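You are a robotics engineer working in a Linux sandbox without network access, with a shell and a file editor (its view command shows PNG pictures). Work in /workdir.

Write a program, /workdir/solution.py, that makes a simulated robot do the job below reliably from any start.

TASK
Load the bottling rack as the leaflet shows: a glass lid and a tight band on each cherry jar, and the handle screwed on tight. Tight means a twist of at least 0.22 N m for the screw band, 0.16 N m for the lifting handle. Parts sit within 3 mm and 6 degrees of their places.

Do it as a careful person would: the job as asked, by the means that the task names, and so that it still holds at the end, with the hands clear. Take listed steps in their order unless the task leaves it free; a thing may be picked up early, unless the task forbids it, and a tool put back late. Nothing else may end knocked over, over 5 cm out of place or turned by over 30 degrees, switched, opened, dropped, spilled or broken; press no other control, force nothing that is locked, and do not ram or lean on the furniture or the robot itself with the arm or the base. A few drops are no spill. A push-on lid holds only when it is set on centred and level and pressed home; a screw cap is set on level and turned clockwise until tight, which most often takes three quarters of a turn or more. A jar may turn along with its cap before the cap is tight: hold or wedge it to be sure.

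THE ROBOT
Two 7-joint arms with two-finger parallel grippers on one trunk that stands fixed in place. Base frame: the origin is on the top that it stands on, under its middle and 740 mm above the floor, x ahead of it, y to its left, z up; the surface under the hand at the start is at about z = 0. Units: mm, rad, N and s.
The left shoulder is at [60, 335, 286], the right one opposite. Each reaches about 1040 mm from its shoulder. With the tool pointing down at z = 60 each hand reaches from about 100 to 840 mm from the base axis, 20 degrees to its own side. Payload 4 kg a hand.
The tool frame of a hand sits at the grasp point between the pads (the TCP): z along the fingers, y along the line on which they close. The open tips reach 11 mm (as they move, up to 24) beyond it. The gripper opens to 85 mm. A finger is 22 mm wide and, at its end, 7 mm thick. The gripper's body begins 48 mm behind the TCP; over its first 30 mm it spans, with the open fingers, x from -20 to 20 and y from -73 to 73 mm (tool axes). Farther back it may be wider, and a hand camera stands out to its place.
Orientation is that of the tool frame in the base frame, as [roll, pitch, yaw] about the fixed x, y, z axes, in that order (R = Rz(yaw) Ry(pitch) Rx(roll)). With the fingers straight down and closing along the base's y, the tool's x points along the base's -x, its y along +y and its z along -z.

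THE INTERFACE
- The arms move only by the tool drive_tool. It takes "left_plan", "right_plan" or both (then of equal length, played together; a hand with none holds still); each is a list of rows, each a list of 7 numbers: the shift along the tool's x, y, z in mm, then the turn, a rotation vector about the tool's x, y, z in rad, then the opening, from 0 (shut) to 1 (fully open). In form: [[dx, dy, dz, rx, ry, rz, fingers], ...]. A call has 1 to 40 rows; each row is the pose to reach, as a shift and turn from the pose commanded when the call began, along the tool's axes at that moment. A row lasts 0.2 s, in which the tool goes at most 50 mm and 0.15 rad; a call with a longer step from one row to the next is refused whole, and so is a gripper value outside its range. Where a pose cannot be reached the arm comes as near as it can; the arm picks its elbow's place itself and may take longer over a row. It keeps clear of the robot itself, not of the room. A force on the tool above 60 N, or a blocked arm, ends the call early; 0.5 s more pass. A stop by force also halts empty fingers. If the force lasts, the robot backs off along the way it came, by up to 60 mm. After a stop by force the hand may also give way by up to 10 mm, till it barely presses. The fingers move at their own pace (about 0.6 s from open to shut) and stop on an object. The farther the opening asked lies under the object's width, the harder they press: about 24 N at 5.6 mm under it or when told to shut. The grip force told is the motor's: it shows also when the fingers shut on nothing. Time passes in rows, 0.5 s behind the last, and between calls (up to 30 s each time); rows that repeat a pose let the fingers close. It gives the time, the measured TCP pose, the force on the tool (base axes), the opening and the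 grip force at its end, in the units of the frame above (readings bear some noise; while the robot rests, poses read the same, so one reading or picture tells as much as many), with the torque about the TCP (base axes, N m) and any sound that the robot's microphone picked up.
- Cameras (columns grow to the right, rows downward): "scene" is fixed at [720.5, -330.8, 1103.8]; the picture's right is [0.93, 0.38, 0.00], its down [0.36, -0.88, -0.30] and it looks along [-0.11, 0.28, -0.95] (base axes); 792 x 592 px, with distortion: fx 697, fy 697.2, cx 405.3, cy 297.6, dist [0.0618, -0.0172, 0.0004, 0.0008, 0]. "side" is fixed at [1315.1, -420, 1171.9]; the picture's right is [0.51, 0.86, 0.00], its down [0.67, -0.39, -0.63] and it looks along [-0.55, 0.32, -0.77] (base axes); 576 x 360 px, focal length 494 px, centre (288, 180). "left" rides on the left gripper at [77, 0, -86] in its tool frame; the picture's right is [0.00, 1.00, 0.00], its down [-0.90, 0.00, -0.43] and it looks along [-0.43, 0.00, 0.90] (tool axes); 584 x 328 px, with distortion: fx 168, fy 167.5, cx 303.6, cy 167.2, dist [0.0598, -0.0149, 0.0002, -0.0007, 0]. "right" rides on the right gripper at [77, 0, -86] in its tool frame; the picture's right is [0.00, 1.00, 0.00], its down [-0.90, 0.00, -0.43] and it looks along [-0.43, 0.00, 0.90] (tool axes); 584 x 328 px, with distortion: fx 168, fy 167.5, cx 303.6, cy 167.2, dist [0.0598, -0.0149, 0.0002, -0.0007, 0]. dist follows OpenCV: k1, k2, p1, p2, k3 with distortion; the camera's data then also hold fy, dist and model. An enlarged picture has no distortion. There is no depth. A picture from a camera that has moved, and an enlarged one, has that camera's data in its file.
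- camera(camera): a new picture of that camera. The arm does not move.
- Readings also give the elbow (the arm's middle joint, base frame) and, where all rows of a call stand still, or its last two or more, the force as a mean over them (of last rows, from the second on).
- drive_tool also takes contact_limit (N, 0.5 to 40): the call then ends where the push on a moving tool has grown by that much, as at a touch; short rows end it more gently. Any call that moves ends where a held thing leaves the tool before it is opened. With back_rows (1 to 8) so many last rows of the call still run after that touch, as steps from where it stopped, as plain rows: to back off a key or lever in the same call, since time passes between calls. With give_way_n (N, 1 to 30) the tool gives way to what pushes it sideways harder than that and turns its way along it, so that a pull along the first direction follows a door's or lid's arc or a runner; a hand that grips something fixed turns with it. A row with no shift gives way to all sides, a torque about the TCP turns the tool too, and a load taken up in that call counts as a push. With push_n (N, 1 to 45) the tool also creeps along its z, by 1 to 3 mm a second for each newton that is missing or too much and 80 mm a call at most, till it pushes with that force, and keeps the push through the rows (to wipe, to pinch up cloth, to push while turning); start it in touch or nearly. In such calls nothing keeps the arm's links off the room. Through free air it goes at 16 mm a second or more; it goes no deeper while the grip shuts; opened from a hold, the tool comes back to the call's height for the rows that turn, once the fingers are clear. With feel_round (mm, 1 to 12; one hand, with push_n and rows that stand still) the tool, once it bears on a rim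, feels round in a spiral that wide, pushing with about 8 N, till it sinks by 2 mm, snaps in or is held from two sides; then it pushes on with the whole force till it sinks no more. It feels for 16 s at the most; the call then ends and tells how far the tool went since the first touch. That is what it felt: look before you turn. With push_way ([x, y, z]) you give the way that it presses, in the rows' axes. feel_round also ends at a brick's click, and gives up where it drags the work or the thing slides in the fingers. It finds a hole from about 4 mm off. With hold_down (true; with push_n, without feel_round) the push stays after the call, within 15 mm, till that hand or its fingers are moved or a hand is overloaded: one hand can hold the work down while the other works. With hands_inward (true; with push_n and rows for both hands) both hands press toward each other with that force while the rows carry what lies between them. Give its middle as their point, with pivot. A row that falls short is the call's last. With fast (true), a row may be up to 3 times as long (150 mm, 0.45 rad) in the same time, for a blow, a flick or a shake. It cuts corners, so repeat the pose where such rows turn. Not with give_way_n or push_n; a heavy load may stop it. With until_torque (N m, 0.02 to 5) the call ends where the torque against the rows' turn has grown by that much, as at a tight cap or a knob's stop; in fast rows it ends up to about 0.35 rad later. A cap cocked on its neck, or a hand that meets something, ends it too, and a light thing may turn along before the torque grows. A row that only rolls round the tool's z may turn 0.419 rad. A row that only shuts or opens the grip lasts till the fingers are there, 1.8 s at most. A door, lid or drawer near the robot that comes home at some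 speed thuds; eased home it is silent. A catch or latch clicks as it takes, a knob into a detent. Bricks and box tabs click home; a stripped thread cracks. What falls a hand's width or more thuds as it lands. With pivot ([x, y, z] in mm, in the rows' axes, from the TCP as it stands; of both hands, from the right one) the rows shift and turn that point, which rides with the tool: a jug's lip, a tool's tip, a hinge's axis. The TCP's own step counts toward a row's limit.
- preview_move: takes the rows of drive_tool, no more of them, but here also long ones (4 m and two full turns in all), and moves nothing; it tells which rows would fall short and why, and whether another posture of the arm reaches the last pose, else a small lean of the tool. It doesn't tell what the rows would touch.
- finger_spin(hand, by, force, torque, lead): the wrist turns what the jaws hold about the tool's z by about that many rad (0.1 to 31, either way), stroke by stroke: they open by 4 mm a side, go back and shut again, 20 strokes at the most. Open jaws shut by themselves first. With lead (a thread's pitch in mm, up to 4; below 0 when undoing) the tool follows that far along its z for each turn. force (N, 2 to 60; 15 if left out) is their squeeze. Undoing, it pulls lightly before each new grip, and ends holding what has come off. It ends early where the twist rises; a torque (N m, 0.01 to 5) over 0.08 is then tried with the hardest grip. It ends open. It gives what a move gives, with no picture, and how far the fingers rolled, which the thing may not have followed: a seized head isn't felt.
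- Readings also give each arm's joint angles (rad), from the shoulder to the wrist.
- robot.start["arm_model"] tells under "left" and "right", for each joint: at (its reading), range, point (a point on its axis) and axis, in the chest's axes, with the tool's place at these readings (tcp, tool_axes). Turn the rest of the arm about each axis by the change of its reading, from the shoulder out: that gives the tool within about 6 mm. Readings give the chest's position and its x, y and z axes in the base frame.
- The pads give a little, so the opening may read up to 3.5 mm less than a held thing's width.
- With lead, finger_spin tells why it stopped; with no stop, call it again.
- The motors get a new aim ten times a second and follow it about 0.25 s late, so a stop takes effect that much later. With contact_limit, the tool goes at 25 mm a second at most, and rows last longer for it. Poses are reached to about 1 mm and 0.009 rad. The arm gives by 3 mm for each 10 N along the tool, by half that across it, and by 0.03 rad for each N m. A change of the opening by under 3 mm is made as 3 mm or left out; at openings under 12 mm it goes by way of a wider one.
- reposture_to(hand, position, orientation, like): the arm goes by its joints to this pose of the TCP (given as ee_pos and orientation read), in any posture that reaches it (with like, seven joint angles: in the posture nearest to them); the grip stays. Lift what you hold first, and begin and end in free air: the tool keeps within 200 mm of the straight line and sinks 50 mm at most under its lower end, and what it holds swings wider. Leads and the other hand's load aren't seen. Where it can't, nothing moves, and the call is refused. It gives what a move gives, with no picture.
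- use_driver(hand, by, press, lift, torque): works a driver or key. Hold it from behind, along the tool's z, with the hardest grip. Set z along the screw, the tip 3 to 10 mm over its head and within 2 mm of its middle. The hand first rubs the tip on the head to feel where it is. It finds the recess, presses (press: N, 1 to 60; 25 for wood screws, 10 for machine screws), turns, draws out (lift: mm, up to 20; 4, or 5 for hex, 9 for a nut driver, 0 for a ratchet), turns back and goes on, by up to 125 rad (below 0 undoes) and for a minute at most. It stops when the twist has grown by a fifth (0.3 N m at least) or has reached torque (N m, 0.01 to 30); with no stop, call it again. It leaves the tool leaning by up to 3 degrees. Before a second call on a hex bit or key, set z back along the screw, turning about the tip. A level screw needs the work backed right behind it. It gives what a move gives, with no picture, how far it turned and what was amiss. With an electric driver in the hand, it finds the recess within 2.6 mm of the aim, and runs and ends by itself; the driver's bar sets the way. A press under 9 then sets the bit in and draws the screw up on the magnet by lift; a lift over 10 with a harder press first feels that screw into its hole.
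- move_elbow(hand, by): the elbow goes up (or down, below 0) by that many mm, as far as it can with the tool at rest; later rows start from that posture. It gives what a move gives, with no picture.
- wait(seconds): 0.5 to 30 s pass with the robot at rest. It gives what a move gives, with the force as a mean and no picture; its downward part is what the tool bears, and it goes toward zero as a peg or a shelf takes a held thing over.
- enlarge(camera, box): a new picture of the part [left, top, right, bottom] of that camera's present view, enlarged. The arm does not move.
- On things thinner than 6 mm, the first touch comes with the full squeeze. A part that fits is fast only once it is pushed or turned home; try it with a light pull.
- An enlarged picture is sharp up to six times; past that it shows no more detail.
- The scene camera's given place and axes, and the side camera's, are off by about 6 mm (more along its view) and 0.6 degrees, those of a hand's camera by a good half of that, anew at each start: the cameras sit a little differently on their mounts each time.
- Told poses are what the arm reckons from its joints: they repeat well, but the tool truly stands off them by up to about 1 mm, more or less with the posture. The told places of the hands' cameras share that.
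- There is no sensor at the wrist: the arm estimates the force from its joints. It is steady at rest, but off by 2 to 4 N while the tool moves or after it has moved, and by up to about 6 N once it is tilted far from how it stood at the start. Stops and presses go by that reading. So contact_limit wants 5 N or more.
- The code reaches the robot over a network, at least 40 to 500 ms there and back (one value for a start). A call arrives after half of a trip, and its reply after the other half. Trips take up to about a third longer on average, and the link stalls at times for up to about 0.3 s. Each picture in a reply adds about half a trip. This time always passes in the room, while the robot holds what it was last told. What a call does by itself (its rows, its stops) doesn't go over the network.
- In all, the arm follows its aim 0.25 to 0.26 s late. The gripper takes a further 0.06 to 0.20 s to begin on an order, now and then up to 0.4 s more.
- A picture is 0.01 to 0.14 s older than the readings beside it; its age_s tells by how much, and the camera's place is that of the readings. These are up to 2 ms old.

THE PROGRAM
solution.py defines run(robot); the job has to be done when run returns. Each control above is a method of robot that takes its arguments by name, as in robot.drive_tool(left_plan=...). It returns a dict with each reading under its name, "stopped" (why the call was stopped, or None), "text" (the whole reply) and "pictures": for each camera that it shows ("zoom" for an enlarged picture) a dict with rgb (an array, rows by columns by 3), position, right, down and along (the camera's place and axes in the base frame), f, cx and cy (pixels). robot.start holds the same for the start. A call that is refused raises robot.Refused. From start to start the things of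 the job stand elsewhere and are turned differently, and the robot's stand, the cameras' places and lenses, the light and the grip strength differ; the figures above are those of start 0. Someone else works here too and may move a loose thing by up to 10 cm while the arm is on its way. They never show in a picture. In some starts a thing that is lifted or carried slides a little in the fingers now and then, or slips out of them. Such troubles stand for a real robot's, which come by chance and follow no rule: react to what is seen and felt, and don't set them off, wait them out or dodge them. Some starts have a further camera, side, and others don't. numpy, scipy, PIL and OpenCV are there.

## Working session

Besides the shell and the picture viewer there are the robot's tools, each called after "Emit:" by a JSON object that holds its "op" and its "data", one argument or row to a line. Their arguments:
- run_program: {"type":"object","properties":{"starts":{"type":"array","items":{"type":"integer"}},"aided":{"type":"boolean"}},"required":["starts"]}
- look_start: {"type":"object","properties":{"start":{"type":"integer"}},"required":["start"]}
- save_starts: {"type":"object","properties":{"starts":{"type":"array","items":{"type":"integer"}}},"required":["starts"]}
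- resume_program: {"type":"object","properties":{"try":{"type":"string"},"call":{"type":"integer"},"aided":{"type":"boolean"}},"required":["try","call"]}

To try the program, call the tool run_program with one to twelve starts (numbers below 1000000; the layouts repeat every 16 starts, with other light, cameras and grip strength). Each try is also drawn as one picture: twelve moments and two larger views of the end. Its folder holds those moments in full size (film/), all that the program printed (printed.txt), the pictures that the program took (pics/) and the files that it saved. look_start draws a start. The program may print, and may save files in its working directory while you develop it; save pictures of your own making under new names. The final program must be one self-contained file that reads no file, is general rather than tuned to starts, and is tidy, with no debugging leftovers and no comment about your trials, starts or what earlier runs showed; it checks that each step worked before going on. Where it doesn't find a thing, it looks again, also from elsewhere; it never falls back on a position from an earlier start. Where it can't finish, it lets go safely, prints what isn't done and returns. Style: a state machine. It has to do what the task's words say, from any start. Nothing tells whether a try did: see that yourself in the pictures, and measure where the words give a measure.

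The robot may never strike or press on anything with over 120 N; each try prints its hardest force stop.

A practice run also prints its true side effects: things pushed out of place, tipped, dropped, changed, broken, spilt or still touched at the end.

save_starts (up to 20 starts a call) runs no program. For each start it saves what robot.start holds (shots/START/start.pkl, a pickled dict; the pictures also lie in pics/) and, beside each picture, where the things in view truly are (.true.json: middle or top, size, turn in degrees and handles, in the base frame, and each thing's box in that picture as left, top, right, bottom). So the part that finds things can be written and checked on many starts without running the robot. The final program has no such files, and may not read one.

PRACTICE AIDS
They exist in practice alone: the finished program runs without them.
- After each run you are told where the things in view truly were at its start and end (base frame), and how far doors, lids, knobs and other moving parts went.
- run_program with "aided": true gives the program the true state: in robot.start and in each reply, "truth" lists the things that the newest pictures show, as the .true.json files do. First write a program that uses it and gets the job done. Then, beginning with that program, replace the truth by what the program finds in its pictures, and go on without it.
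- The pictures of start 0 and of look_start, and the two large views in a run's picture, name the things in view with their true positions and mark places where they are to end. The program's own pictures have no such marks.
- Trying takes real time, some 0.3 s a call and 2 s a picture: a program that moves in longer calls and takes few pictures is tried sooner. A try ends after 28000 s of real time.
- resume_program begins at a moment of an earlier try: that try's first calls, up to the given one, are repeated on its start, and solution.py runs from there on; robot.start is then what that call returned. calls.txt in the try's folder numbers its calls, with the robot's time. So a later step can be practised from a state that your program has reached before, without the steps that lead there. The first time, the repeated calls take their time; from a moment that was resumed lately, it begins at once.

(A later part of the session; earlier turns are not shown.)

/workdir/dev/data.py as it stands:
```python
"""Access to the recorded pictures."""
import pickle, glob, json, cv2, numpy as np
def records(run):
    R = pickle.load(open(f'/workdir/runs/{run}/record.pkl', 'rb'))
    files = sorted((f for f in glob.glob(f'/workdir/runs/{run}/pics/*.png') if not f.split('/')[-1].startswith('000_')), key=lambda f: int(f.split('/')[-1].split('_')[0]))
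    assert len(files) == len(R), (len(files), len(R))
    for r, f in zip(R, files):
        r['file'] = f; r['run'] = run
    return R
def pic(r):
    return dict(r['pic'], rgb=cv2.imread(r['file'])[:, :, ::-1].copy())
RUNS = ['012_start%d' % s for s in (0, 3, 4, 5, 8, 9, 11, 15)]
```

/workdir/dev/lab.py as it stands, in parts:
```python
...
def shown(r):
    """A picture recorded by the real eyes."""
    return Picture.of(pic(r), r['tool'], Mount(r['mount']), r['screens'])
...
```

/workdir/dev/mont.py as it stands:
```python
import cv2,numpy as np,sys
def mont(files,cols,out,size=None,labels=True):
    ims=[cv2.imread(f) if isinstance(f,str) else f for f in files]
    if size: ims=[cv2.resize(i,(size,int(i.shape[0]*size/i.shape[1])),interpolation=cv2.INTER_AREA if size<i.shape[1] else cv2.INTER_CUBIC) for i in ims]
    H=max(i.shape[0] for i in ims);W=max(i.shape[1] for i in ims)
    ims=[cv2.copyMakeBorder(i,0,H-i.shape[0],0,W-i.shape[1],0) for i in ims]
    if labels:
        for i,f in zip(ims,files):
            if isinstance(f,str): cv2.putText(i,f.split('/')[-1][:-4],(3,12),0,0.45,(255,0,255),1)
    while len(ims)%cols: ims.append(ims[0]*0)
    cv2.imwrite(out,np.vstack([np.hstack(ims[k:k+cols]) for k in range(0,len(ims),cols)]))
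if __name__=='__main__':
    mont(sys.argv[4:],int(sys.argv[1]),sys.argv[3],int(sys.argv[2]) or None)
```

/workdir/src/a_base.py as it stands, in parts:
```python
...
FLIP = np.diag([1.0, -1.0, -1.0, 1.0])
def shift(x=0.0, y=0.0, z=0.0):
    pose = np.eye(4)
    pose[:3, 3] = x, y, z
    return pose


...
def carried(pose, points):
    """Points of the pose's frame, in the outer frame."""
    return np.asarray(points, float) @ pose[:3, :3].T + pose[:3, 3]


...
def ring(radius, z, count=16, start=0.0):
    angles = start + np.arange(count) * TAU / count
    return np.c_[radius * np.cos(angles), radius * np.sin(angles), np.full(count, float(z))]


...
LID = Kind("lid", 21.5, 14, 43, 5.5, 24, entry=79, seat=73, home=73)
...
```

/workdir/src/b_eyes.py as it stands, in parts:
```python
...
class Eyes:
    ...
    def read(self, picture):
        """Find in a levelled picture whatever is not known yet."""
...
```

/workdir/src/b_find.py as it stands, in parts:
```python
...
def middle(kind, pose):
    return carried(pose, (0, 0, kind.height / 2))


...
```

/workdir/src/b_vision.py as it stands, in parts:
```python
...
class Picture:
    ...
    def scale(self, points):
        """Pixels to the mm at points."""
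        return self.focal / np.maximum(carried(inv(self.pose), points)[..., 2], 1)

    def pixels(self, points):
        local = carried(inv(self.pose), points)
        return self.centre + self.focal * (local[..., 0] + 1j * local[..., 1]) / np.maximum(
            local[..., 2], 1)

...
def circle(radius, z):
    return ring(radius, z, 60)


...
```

View /tmp/m.png

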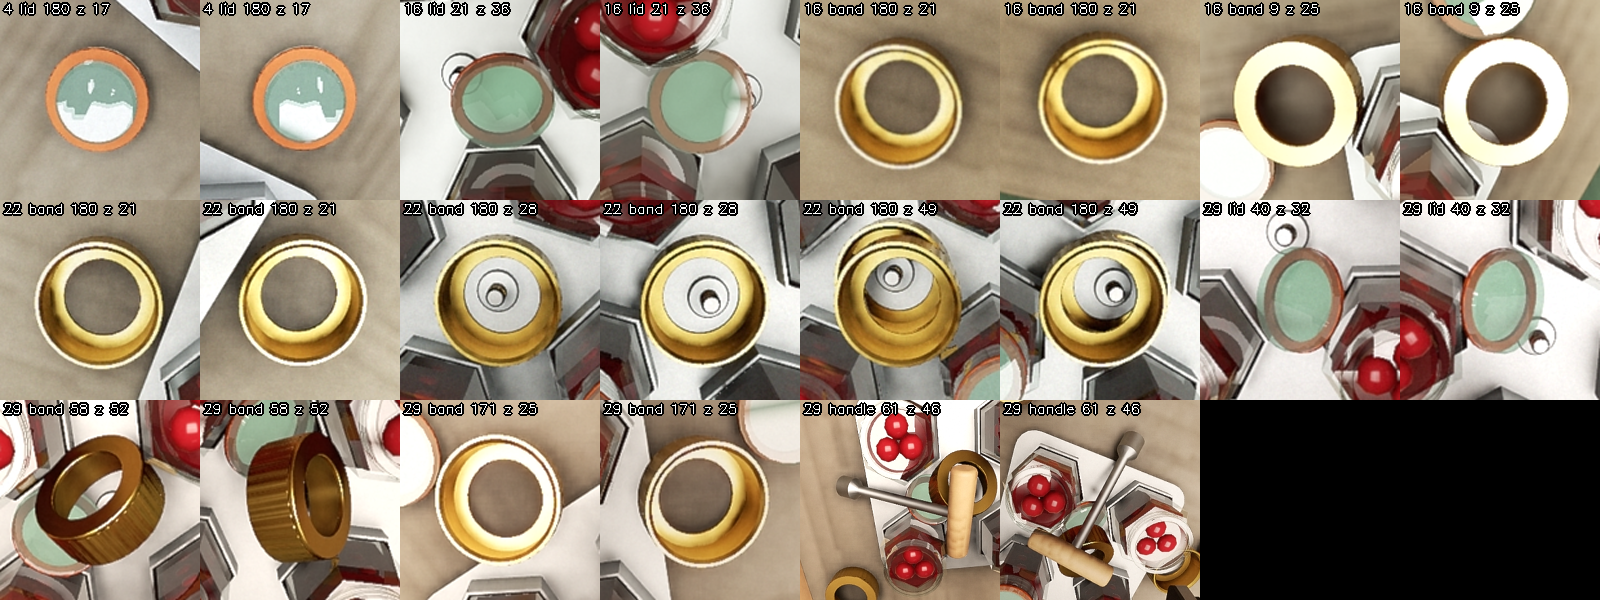

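```bash
cd /workdir && cat > /tmp/q.py <<'E'
exec(open('/workdir/dev/lab.py').read())
ims=[]
def overlay(p, P, circles, size=380, rad=30):
    c=p.pixels(middle(LID,P)); h=rad*p.scale(middle(LID,P)); k=size/2/h
    M=np.array([[k,0,size/2-c.real*k],[0,k,size/2-c.imag*k]])
    im=cv2.warpAffine(p.rgb[:,:,::-1].clip(0,255).astype(np.uint8),M,(size,size),flags=cv2.INTER_CUBIC)
    for (r,z),col in zip(circles,[(255,0,0),(0,0,0),(255,0,255),(0,255,0),(0,255,255)]):
        for u in p.pixels(carried(P,ring(r,z,36))): cv2.circle(im,(int((u.real-c.real)*k+size/2),int((u.imag-c.imag)*k+size/2)),1,col,-1)
    return im
n=0
for r in records('015_start12'):
    if r['tag']=='look' and r['kind']=='lid':
        t=min((t for t in r['truth'] if 'lid' in t['name']),key=lambda t:norm(np.array(t['centre'])-r['guess'][:3,3]))
        if t['tilt']>175 and n<4:
            n+=1; p=shown(r); P=shift(*t['centre'])@FLIP@shift(z=-7)
            ims.append(overlay(p,P,[(21.25,14),(21.5,7.5),(16.45,7.5),(16,0)]))
cv2.imwrite('/tmp/m.png', np.hstack(ims))
E
OMP_NUM_THREADS=1 python3 /tmp/q.py; grep "look lid" runs/015_start12/log.txt | cut -c1-90 | tail -n 16
```

```text
    ~ look lid 0.81 moved 1.7 tilt 4 err [ 0.4 -0.7 -4.8] tilt 4/165 yaw 0.0
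    ~ look lid 0.88 moved 0.2 tilt 0 err [ 0.2 -0.1 -0. ] tilt 0/180 yaw 0.0
    ~ look lid 0.87 moved 0.6 tilt 0 err [ 0.7 -0.1 -0. ] tilt 0/180 yaw 0.0
    ~ look lid 0.52 moved 1.1 tilt 0 err [ 1.8 -0.4 -0. ] tilt 0/180 yaw 0.0
    ~ look lid 0.99 moved 3.5 tilt 9 err [ 0.9 -0.1 -5.3] tilt 9/163 yaw 0.0
    ~ look lid 0.95 moved 3.9 tilt 9 err [ 1.2  0.6 -5.5] tilt 9/163 yaw 0.0
    ~ look lid 1.01 moved 3.8 tilt 10 err [ 1.1  0.  -5.4] tilt 10/163 yaw 0.0
    ~ look lid 0.92 moved 3.6 tilt 8 err [ 1.   0.3 -5.5] tilt 8/163 yaw 0.0
    ~ look lid 0.97 moved 4.2 tilt 10 err [ 1.4 -0.5 -5.5] tilt 10/163 yaw 0.0
    ~ look lid 0.93 moved 3.9 tilt 10 err [ 1.3 -0.6 -5.6] tilt 10/163 yaw 0.0
    ~ look lid 0.96 moved 3.9 tilt 10 err [ 1.3 -0.6 -5.5] tilt 10/163 yaw 0.0
    ~ look lid 0.95 moved 3.9 tilt 9 err [ 1.3 -0.5 -5.4] tilt 9/163 yaw 0.0
    ~ look lid 0.92 moved 3.7 tilt 8 err [ 1.2 -0.4 -5.6] tilt 8/163 yaw 0.0
    ~ look lid 0.89 moved 3.5 tilt 8 err [ 0.9 -0.3 -5.5] tilt 8/163 yaw 0.0
    ~ look lid 0.78 moved 1.3 tilt 9 err [ 1.2 -0.  -5.1] tilt 9/163 yaw 0.0
    ~ look lid 0.86 moved 0.8 tilt 6 err [ 1.2 -0.1 -5.7] tilt 6/163 yaw 0.0
```

View /tmp/m.png

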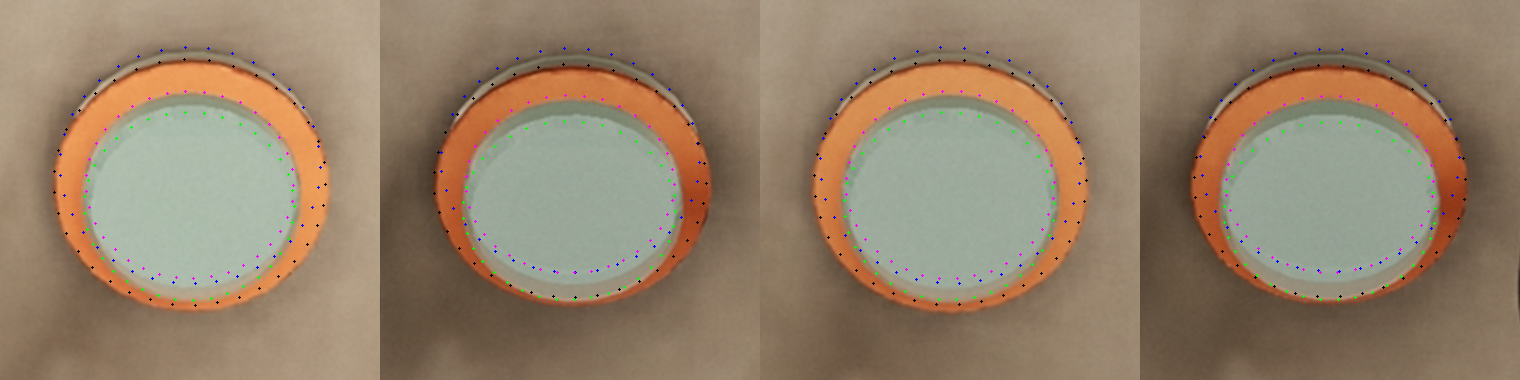

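```bash
cd /workdir; wc -l src/*.py dev/*.py; cat dev/build.sh; cat src/a_base.py src/c_motion.py
```

```text
   229 src/a_base.py
   201 src/b_eyes.py
   236 src/b_find.py
   498 src/b_vision.py
   331 src/c_motion.py
   239 src/d_plan.py
   382 src/e_job.py
    12 dev/data.py
    21 dev/e1.py
    30 dev/e2.py
    23 dev/e3.py
    17 dev/e4.py
    23 dev/e5.py
    40 dev/e6.py
    75 dev/fake.py
    24 dev/iktest.py
    95 dev/lab.py
    67 dev/mess.py
    13 dev/mont.py
    54 dev/record.py
    12 dev/sum.py
    53 dev/trace.py
   130 dev/truth_eyes.py
    36 dev/truth_things.py
    23 dev/vis.py
    64 dev/xlib.py
  2928 total
#!/bin/bash
cd /workdir
P="src/a_base.py src/c_motion.py src/b_vision.py src/b_find.py src/b_eyes.py src/d_plan.py src/e_job.py"
case $1 in
 dev) cat $P dev/trace.py dev/truth_things.py dev/record.py > solution.py;;
 final) cat $P > solution.py;;
esac
python3 -m py_compile solution.py && wc -l solution.py
"""Loads the bottling rack: four jars, a glass lid and a tight band on each, then the handle.

Lengths are in mm and angles in rad. A pose is a 4 x 4 matrix in the base frame. The frame of
a thing sits in the middle of its foot, with z up along its axis.
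"""
import itertools
from collections import Counter
from copy import copy
from dataclasses import dataclass, field, replace
from enum import Enum, auto
from functools import cached_property, lru_cache, partial

import cv2
import numpy as np
from numpy.linalg import inv, norm
from scipy.spatial import ConvexHull
from scipy.spatial.transform import Rotation


class Setback(Exception):
    """A step did not go as planned."""


# ------------------------------------------------------------------------------- poses

TAU = 2 * np.pi
UP = np.array([0.0, 0.0, 1.0])
FLIP = np.diag([1.0, -1.0, -1.0, 1.0])


def shift(x=0.0, y=0.0, z=0.0):
    pose = np.eye(4)
    pose[:3, 3] = x, y, z
    return pose


def turn(x=0.0, y=0.0, z=0.0):
    """The pose of a rotation vector."""
    pose = np.eye(4)
    pose[:3, :3] = cv2.Rodrigues(np.array([x, y, z], float))[0]
    return pose


def rotation_vector(pose):
    return cv2.Rodrigues(np.ascontiguousarray(pose[:3, :3]))[0].ravel()


def carried(pose, points):
    """Points of the pose's frame, in the outer frame."""
    return np.asarray(points, float) @ pose[:3, :3].T + pose[:3, 3]


def wrapped(angle, period=TAU):
    return (angle + period / 2) % period - period / 2


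def lean(pose):
    """The rotation vector that tips the vertical into the line of the pose's z axis."""
    x, y, z = pose[:3, 2] * (1 if pose[2, 2] >= 0 else -1)
    side = np.hypot(x, y)
    return np.array([-y, x, 0.0]) * (np.arctan2(side, z) / side if side > 1e-9 else 1.0)


def tilt(pose):
    """The angle between the pose's z axis and the outer frame's."""
    return np.arccos(np.clip(pose[2, 2], -1, 1))


def heading(pose):
    """The compass direction of the pose's x axis, with its lean taken out."""
    x, y, _ = turn(*-lean(pose))[:3, :3] @ pose[:3, 0]
    return np.arctan2(y, x)


def upright(position, angle=0.0):
    return shift(*position) @ turn(z=angle)


def apart(a, b):
    """The level distance of two poses."""
    return norm(a[:2, 3] - b[:2, 3])


def ring(radius, z, count=16, start=0.0):
    angles = start + np.arange(count) * TAU / count
    return np.c_[radius * np.cos(angles), radius * np.sin(angles), np.full(count, float(z))]


def corners(x, y, z):
    return np.array(list(itertools.product(x, y, z)), float)


# ------------------------------------------------------------------------------- things

@dataclass(frozen=True)
class Kind:
    name: str
    radius: float      # of the footprint
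    height: float
    width: float       # between the pads
    tip: float         # height of the finger tips over its foot in a grasp
    sides: int         # the number of headings from which it is grasped
    entry: float = 0   # height of its foot over the rack's foot where it first meets its seat,
    seat: float = 0    # where it is set on,
    home: float = 0    # and where it ends
    pitch: float = 0   # of its thread

    @property
    def round(self):
        return self.sides > 6

    @property
    def count(self):
        return len(POCKETS) if self in LAYERS else 1


JAR = Kind("jar", 29, 72, 50, 37, 6, entry=24, seat=7, home=7)
LID = Kind("lid", 21.5, 14, 43, 5.5, 24, entry=79, seat=73, home=73)
BAND = Kind("band", 26, 21, 52, 6, 24, entry=87, seat=76, home=68, pitch=5.0)
HANDLE = Kind("handle", 34, 120, 18, 98, 2, entry=24, seat=17, home=12, pitch=1.25)
RACK = Kind("rack", 106, 24, 8, 13.5, 2)
BOARD = Kind("board", 398, 10, 0, 0, 2)
LEAFLET = Kind("leaflet", 231, 265, 0, 0, 1)

FLAT = np.radians(3.5)
LAYERS = (JAR, LID, BAND)
PARTS = LAYERS + (HANDLE,)
POCKETS = ((43, 43), (-43, 43), (-43, -43), (43, -43))
STUD = len(POCKETS)
PLACES = POCKETS + ((0, 0),)
BOARD_HALF = np.array([370.0, 145.0])
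RACK_FEET = corners((-70, 70), (-70, 70), (0,))
LEAFLET_HALF = np.array([210.0, 96.5])
LEAFLET_SLOPE = np.array([0.0, 153.0, LEAFLET.height])


@dataclass(eq=False)
class Thing:
    """A thing in a pose; its load are the things that ride on it, in its frame."""
    kind: Kind
    pose: np.ndarray
    load: tuple = None

    def solids(self):
        """Convex point sets that enclose the thing."""
        return [carried(self.pose, points) for points in outline(self.kind)]


@lru_cache(None)
def outline(kind):
    if kind is HANDLE:
        return [corners((-34, 34), (-9, 9), (102, 120)), np.r_[ring(9, 0), ring(9, 102)]]
    if kind is BOARD:
        return [corners(*np.outer(BOARD_HALF, (-1, 1)), (0, kind.height))]
    if kind is LEAFLET:
        length, depth = LEAFLET_HALF + 5
        return [corners((-length, length), (share * LEAFLET_SLOPE[1] - depth, depth),
                        (0, kind.height * (share + 0.04))) for share in np.arange(0, 1, 0.04)]
    if kind is RACK:
        parts = [corners((-80, 80), (-80, 80), (0, 7)), ring(9, 12), ring(4, 24)]
        for x, y in POCKETS:
            rims = np.stack([ring(29.5, 23, 6), ring(33.5, 23, 6)], 1) + (x, y, 0)
            parts += [np.r_[rims[k - 1], rims[k]] for k in range(6)]
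        return parts
    count = 6 if kind is JAR else 16
    return [np.r_[ring(kind.radius, 0, count), ring(kind.radius, kind.height, count)]]


@dataclass
class World:
    """What is believed to be where."""
    board: Thing = None
    leaflet: Thing = None
    rack: Thing = None
    loose: list = field(default_factory=list)
    stacks: list = field(default_factory=lambda: [[] for _ in PLACES])

    def seat(self, place, height):
        return self.rack.pose @ shift(*PLACES[place], height)

    def load(self):
        """The things that are on the rack, where they belong in its frame."""
        return tuple(Thing(kind, shift(*PLACES[place], kind.home))
                     for place, stack in enumerate(self.stacks) for kind in stack)

    def fitted(self):
        return [Thing(part.kind, self.rack.pose @ part.pose) for part in self.load()]

    def things(self):
        fixed = [thing for thing in (self.board, self.leaflet, self.rack) if thing]
        return fixed + self.loose + (self.fitted() if self.rack else [])

    def missing(self, kind):
        """How many parts of a kind are neither on the rack nor known to lie about."""
        known = [thing.kind for thing in self.loose + list(self.load())].count(kind)
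        return max(kind.count - known, 0)

    def inside_board(self, points):
        """How far points lie inside the board's edge; below 0 outside."""
        return (BOARD_HALF - np.abs(carried(inv(self.board.pose), points)[..., :2])).min(axis=-1)

    def inside_rack(self, points):
        return 80 - np.abs(carried(inv(self.rack.pose), points)[..., :2]).max(axis=-1)

    def ground(self, points, margin=0.0):
        """The height of the table or the board, taken as wider by a margin."""
        return BOARD.height * (self.inside_board(points) > -margin)

    def is_flat(self, rack):
        """Whether a rack in a pose has all its feet on the board, or lies wholly beside it."""
        return tilt(rack) < np.radians(2) and (
            self.inside_board(carried(rack, RACK_FEET)).min() > 0
            or self.inside_board(carried(rack, RACK_FEET * 8 / 7)).max() < 0)

    def settled(self, rack, leaning):
        """The pose of a rack, brought down on the ground."""
        feet = carried(rack, RACK_FEET)
        if leaning:
            return shift(z=(self.ground(feet) - feet[:, 2]).max()) @ rack
        return upright((*rack[:2, 3], self.ground(rack[:3, 3])), heading(rack))

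    def next_step(self):
        """The kind of part that the leaflet asks for next, and the places that lack it."""
        for layer, kind in enumerate(LAYERS):
            places = [place for place in range(STUD) if len(self.stacks[place]) == layer]
            if places:
                return kind, places
        return (None, []) if self.stacks[STUD] else (HANDLE, [STUD])


# ------------------------------------------------------------------------------- free space

FULL_OPENING = 85.0


def finger_reach(width):
    """How far the finger tips stand out beyond the TCP at an opening."""
    return np.sqrt(57.15 ** 2 - (width / 2 - 5.7) ** 2) - 32.75


def hand_boxes(width):
    """Fingers, links and camera as boxes (x range, y range, z range) in the tool frame."""
    half, tip = width / 2, finger_reach(width)
    span = max(67, half + 32.5)
    fingers = [((-11, 11), (half, half + 7.5), (tip - 38, tip)),
               ((-11, 11), (half, half + 13.5), (tip - 42, tip - 7)),
               ((-14, 14), (half, half + 29), (tip - 60, tip - 40))]
    return fingers + [(x, (-y[1], -y[0]), z) for x, y, z in fingers] + [
        ((-20, 20), (-span, span), (-95, -40)), ((-56, -30), (-18, 18), (-123, -80)),
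        ((62, 100), (-14, 14), (-120, -80)), ((38, 82), (-46, 46), (-190, -130))]


@lru_cache(None)
def hand_cloud(width):
    """Points on the hand's surface in the tool frame, densest at the finger tips."""
    clouds = [ring(39 if z > -150 else 48, z, 20) for z in range(-85, -360, -22)]
    for box in hand_boxes(width):
        spacing = 5 if box[2][1] > 0 else 12 if box[2][0] > -130 else 30
        points = corners(*(np.linspace(a, b, int((b - a) / spacing) + 2) for a, b in box))
        clouds.append(points[(points[:, :, None] == np.array(box)).any(axis=(1, 2))])
    return np.concatenate(clouds)


def thing_cloud(kind):
    """Points on the outside of a thing, in its frame."""
    points = np.concatenate(outline(kind))
    if kind is RACK:
        edge = np.linspace(-80, 80, 17)
        points = np.r_[corners(edge, (-80, 80), (0,)), corners((-80, 80), edge, (0,))]
    return np.r_[points, ring(min(kind.radius, kind.width / 2), 0)]


class Terrain:
    """The height of whatever stands at each place of the table."""
    CELL = 2.0
    ORIGIN = np.array([-250.0, -850.0])
    SHAPE = (700, 850)
    TRUNK = ((0, 0, 55), (60, 330, 55), (60, -330, 55))

    def __init__(self, things):
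        grid = np.zeros(self.SHAPE, np.float32)
        solids = [solid for thing in things for solid in thing.solids()]
        solids += [ring(radius, 330) + (x, y, 0) for x, y, radius in self.TRUNK]
        for solid in sorted(solids, key=lambda points: points[:, 2].max()):
            cells = np.rint((solid[:, :2] - self.ORIGIN) / self.CELL).astype(np.int32)
            cv2.fillConvexPoly(grid, cv2.convexHull(cells[:, ::-1].copy()), solid[:, 2].max())
        self.grids = {0: grid}

    def gap(self, points, margin):
        """The least height of points (..., n, 3) over all that stands within the margin."""
        if margin not in self.grids:
            size = 2 * int(margin / self.CELL) + 1
            disc = cv2.getStructuringElement(cv2.MORPH_ELLIPSE, (size, size))
            self.grids[margin] = cv2.dilate(self.grids[0], disc)
        cells = np.rint((points[..., :2] - self.ORIGIN) / self.CELL).astype(int)
        cells = np.clip(cells, 0, np.array(self.SHAPE) - 1)
        return (points[..., 2] - self.grids[margin][cells[..., 0], cells[..., 1]]).min(axis=-1)

    def crowding(self, cloud, poses):
        """A cost for how close the cloud comes to the things; infinite where it meets one."""
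        points = np.concatenate([carried(pose, cloud) for pose in poses])
        for margin, cost in ((14, 0.0), (8, 0.5), (4, 2.0), (0, 5.0)):
            if self.gap(points, margin) > 1:
                return cost
        return np.inf

    def route(self, arm, cloud, start, goal, roll, gap, step):
        """Tool poses from start to goal that pass over or round the things, low down."""
        a, b = start[:3, 3], goal[:3, 3]
        length = apart(start, goal)
        leans = lean(start), lean(goal)
        count = int(max(length / step, (abs(roll) + norm(leans[1] - leans[0])) / 0.13)) + 2
        shares = np.linspace(0, 1, 2 * count + 1)
        turns = np.array([turn(*(leans[0] + share * (leans[1] - leans[0])))
                          @ turn(z=heading(start) + share * roll) @ FLIP for share in shares])
        clouds = cloud @ turns[:, :3, :3].transpose(0, 2, 1)
        aside = np.cross(UP, b - a) / max(length, 1)
        ways = []
        for bow in (0, -40, 40, -80, 80, -140, 140):
            if abs(bow) > 0.6 * length:
                continue
            points = a + np.outer(shares, b - a) + np.outer(bow * np.sin(np.pi * shares), aside)
            points[:, 2] = min(a[2], b[2])
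            points[:, 2] += np.maximum(gap - self.gap(clouds + points[:, None], 14), 0)
            points[:, 2] = np.maximum(points[:, 2], arm.lowest(points, turns[:, :3, 2]))
            points[[0, -1], 2] = np.maximum(points[[0, -1], 2], (a[2], b[2]))
            run = np.r_[0, np.cumsum(norm(np.diff(points[:, :2], axis=0), axis=1))]
            away = np.maximum(np.abs(run - run[:, None]) - 15, 0)
            z = (points[:, 2] - away).max(axis=1)
            points[:, 2] = np.minimum(np.maximum.accumulate(z),
                                      np.maximum.accumulate(z[::-1])[::-1])
            strides = norm(np.diff(np.r_[[a], points, [b]], axis=0), axis=1)
            heights = np.r_[points[:, 2], b[2]] - min(a[2], b[2])
            ways.append((strides @ (1 + heights / 40), points))
        turns[:, :3, 3] = min(ways, key=lambda way: way[0])[1]
        return [turns[0], *turns[::2], goal]


def in_steps(start, path, step, swing=0.14):
    """The path with poses put in between, so that no stride is longer than asked."""
    poses = []
    for a, b in zip([start, *path], path):
        stride, spin = b[:3, 3] - a[:3, 3], rotation_vector(inv(a) @ b)
        count = int(max(norm(stride) / step, norm(spin) / swing)) + 1
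        poses += [shift(*stride * k / count) @ a @ turn(*spin * k / count)
                  for k in range(1, count + 1)]
    return poses


def as_rows(start, poses, opening):
    """Rows for the tool drive; their rotation vectors run on smoothly past half a turn."""
    rows, last = [], np.zeros(3)
    for move in inv(start) @ np.array(poses):
        spin = rotation_vector(move)
        last = min(spin, spin * (1 - TAU / max(norm(spin), 1e-9)) if spin.any() else spin,
                   key=lambda option: norm(option - last))
        rows.append([float(value) for value in (*move[:3, 3], *last, opening)])
    return rows


# ------------------------------------------------------------------------------- arms

class Link:
    """Calls the robot and keeps its newest readings."""

    def __init__(self, robot):
        self.robot = robot
        self.readings = dict(robot.start)

    def call(self, name, **arguments):
        try:
            reply = getattr(self.robot, name)(**arguments)
        except self.robot.Refused as refusal:
            raise Setback(f"{name} was refused: {refusal}") from refusal
        self.readings.update(reply)
        return reply


class Arm:
    """One arm with its hand: its kinematics and its basic moves."""
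    REST = np.array([-0.6, 0.03, 0.0, 1.66, 0.0, 1.45, 0.0])
    WRIST = 309.5

    def __init__(self, link, side):
        self.link, self.side = link, side
        start = link.robot.start
        model = {key: np.array(value) for key, value in start["arm_model"][side].items()}
        self.chest = shift(*start["chest position"])
        self.chest[:3, :3] = np.array(start["chest axes"]).T
        self.tool = shift(*model["tcp"])
        self.tool[:3, :3] = model["tool_axes"].T
        self.zero, self.limits = model["at"], model["range"]
        self.axes, self.pivots = model["axis"], model["point"]
        self.cross = np.array([np.cross(np.eye(3), axis) for axis in self.axes])
        self.shoulder = carried(self.chest, self.pivots[1])
        self.roll_sign = np.sign(self.axes[6] @ self.tool[:3, 2])
        self.rest = self.forward(self.REST)[0]
        self.opening = min(self.width / FULL_OPENING, 1.0)

    def reading(self, name):
        return np.array(self.link.readings[f"{self.side}_{name}"], float)

    @property
    def pose(self):
        pose = shift(*self.reading("ee_pos"))
        pose[:3, :3] = Rotation.from_euler("xyz", self.reading("orientation")).as_matrix()
        return pose

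    @property
    def joints(self):
        return self.reading("joint angles")

    @property
    def width(self):
        return float(self.reading("grip_width"))

    @property
    def twist(self):
        """The torque against a clockwise turn of the tool, in N m."""
        return -self.reading("ft_torque") @ self.pose[:3, 2]

    @property
    def resting(self):
        return norm(self.pose[:3, 3] - self.rest[:3, 3]) < 30 and (
            np.abs(self.joints - self.REST)[[1, 3, 4, 5, 6]].max() < 0.4)

    @property
    def cramped(self):
        """Whether the elbow has swung far round or the wrist is near to flipping over."""
        joints = self.joints
        return not self.resting and (abs(joints[4]) > 1.3 or joints[5] < 0.35)

    def forward(self, joints):
        """The tool's pose, and each joint's axis and pivot."""
        angles = (joints - self.zero)[:, None, None]
        links = np.tile(np.eye(4), (7, 1, 1))
        links[:, :3, :3] += np.sin(angles) * self.cross
        links[:, :3, :3] += (1 - np.cos(angles)) * (self.cross @ self.cross)
        links[:, :3, 3] = self.pivots - np.einsum("kij,kj->ki", links[:, :3, :3], self.pivots)
        frames = np.array(list(itertools.accumulate([self.chest, *links], np.matmul))[1:])
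        axes = np.einsum("kij,kj->ki", frames[:, :3, :3], self.axes)
        pivots = np.einsum("kij,kj->ki", frames[:, :3, :3], self.pivots) + frames[:, :3, 3]
        return frames[-1] @ self.tool, axes, pivots

    def solids(self):
        """Convex point sets that enclose the arm with its hand."""
        pivots = self.forward(self.joints)[2]
        spine = [(*self.shoulder[:2], 0), *pivots[[1, 3, 5]], carried(self.pose, (0, 0, -30))]
        ball = np.r_[ring(72, 0, 8), ring(42, 58, 4), ring(42, -58, 4)]
        return [np.r_[ball + a, ball + b] for a, b in zip(spine, spine[1:])]

    def follow(self, joints, path):
        """The joint angles after a path, or None if it leads to a limit or a bad posture."""
        for goal in in_steps(self.forward(joints)[0], path, 50):
            before = joints
            for _ in range(8):
                pose, axes, pivots = self.forward(joints)
                error = np.r_[(goal[:3, 3] - pose[:3, 3]) / 1000,
                              0.3 * rotation_vector(goal[:3, :3] @ pose[:3, :3].T)]
                if norm(error) < 1e-3:
                    break
                slope = np.r_[np.cross(axes, pose[:3, 3] - pivots).T / 1000, 0.3 * axes.T]
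                joints = joints + slope.T @ np.linalg.solve(
                    slope @ slope.T + 1e-4 * np.eye(6), error)
            else:
                return None
            room = np.minimum(joints - self.limits[:, 0], self.limits[:, 1] - joints)
            if (room.min() < 0.1 or joints[1] < -0.3 or pivots[3, 2] < 330
                    or np.abs(joints - before).max() > 0.6):
                return None
        return joints

    def strain(self, *poses):
        """A cost for poses near the ends of the arm's reach; infinite beyond them."""
        spans = [norm(carried(pose, (0, 0, -self.WRIST)) - self.shoulder) for pose in poses]
        if max(spans) > 718 or min(spans) < 282:
            return np.inf
        return (max(0, max(spans) - 660) / 40) ** 2 + (max(0, 400 - min(spans)) / 60) ** 2

    def lowest(self, points, axes):
        """The least heights of the TCP over points at which the wrist clears the shoulder."""
        level = norm((points - self.WRIST * axes - self.shoulder)[:, :2], axis=1)
        rise = np.sqrt(np.maximum(295 ** 2 - level ** 2, 0))
        return np.where(rise > 0, self.shoulder[2] + rise + self.WRIST * axes[:, 2], 0)

    def roll_between(self, joints, start, goal):
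        """The change of heading from start to goal that keeps the last joint in its range."""
        bearings = [np.arctan2(*(pose[:2, 3] - self.shoulder[:2])[::-1]) for pose in (start, goal)]
        swing = wrapped(bearings[1] - bearings[0])
        wound = -self.roll_sign * joints[6]
        return wrapped(wound + heading(goal) - heading(start) - swing) - wound + swing

    def can_follow(self, path):
        """Whether the robot itself finds the whole path in reach."""
        poses = in_steps(self.pose, path, 60, 0.4)
        picks = np.unique(np.linspace(0, len(poses) - 1, 40).round().astype(int))
        rows = as_rows(self.pose, [poses[k] for k in picks], self.opening)
        reply = self.link.call("preview_move", **{f"{self.side}_plan": rows})
        return "fall short" not in reply["text"]

    def drive(self, rows, **options):
        """Play rows; gives the reason if they were stopped."""
        return self.link.call("drive_tool", **{f"{self.side}_plan": rows}, **options)["stopped"]

    def move(self, path, step=45, opening=None):
        """Go along a path through free air."""
        if opening is not None:
            self.opening = min(opening / FULL_OPENING, 1.0)
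        poses = in_steps(self.pose, path, step) + [path[-1]]
        while poses:
            rows = as_rows(self.pose, poses[:40], self.opening)
            rows = list(itertools.takewhile(lambda r: norm(r[3:6]) < 2.95, rows))
            stopped = self.drive(rows)
            if stopped:
                raise Setback(f"the {self.side} arm was stopped: {stopped}")
            if norm(self.pose[:3, 3] - poses[len(rows) - 1][:3, 3]) > 10:
                raise Setback(f"the {self.side} arm fell short")
            del poses[:len(rows)]

    def feel_to(self, goal, limit):
        """Go slowly toward a pose till a touch; gives the distance that is left."""
        poses = in_steps(self.pose, [goal], max(4, norm(goal[:3, 3] - self.pose[:3, 3]) / 35))
        stopped = self.drive(as_rows(self.pose, poses, self.opening), contact_limit=limit)
        if stopped and "as much as was asked" not in stopped:
            raise Setback(f"the {self.side} arm was stopped: {stopped}")
        return norm(goal[:3, 3] - self.pose[:3, 3])

    def grip(self, width):
        """Open the fingers to a width, or shut them."""
        self.opening = min(width / FULL_OPENING, 1.0)
        self.drive([[0.0] * 6 + [self.opening]] * 2)

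    def roll(self, angle, lead=0.0, rate=0.4, **options):
        """Roll about the tool's z, clockwise for a tool that points down, following a thread.

        Gives the angle that the tool rolled and the reason if it was stopped."""
        count = int(abs(angle) / rate) + 1
        before, joint = self.pose, self.joints[6]
        stopped = self.drive([[0.0, 0.0, float(part * lead / TAU), 0.0, 0.0, float(part),
                               self.opening] for part in np.linspace(0, angle, count + 1)[1:]],
                             **options)
        guess = (self.joints[6] - joint) * self.roll_sign * 1.2
        return guess + wrapped(heading(before) - heading(self.pose) - guess), stopped

    def room_to_roll(self, sense):
        """The angle that the tool can roll from here in the sense +1 or -1."""
        joints, pose, angle = self.joints, self.pose, 0.0
        while angle < TAU:
            joints = self.follow(joints, [pose @ turn(z=sense * (angle + 0.2))])
            if joints is None or abs(joints[6]) > 2.8 and joints[6] * sense * self.roll_sign > 0:
                break
            angle += 0.2
        return angle

    def reset_posture(self):
        """Go by the joints to the rest posture; only from high up."""
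        angles = Rotation.from_matrix(self.rest[:3, :3]).as_euler("xyz")
        self.link.call("reposture_to", hand=self.side, position=self.rest[:3, 3].tolist(),
                       orientation=angles.tolist(), like=self.REST.tolist())
```

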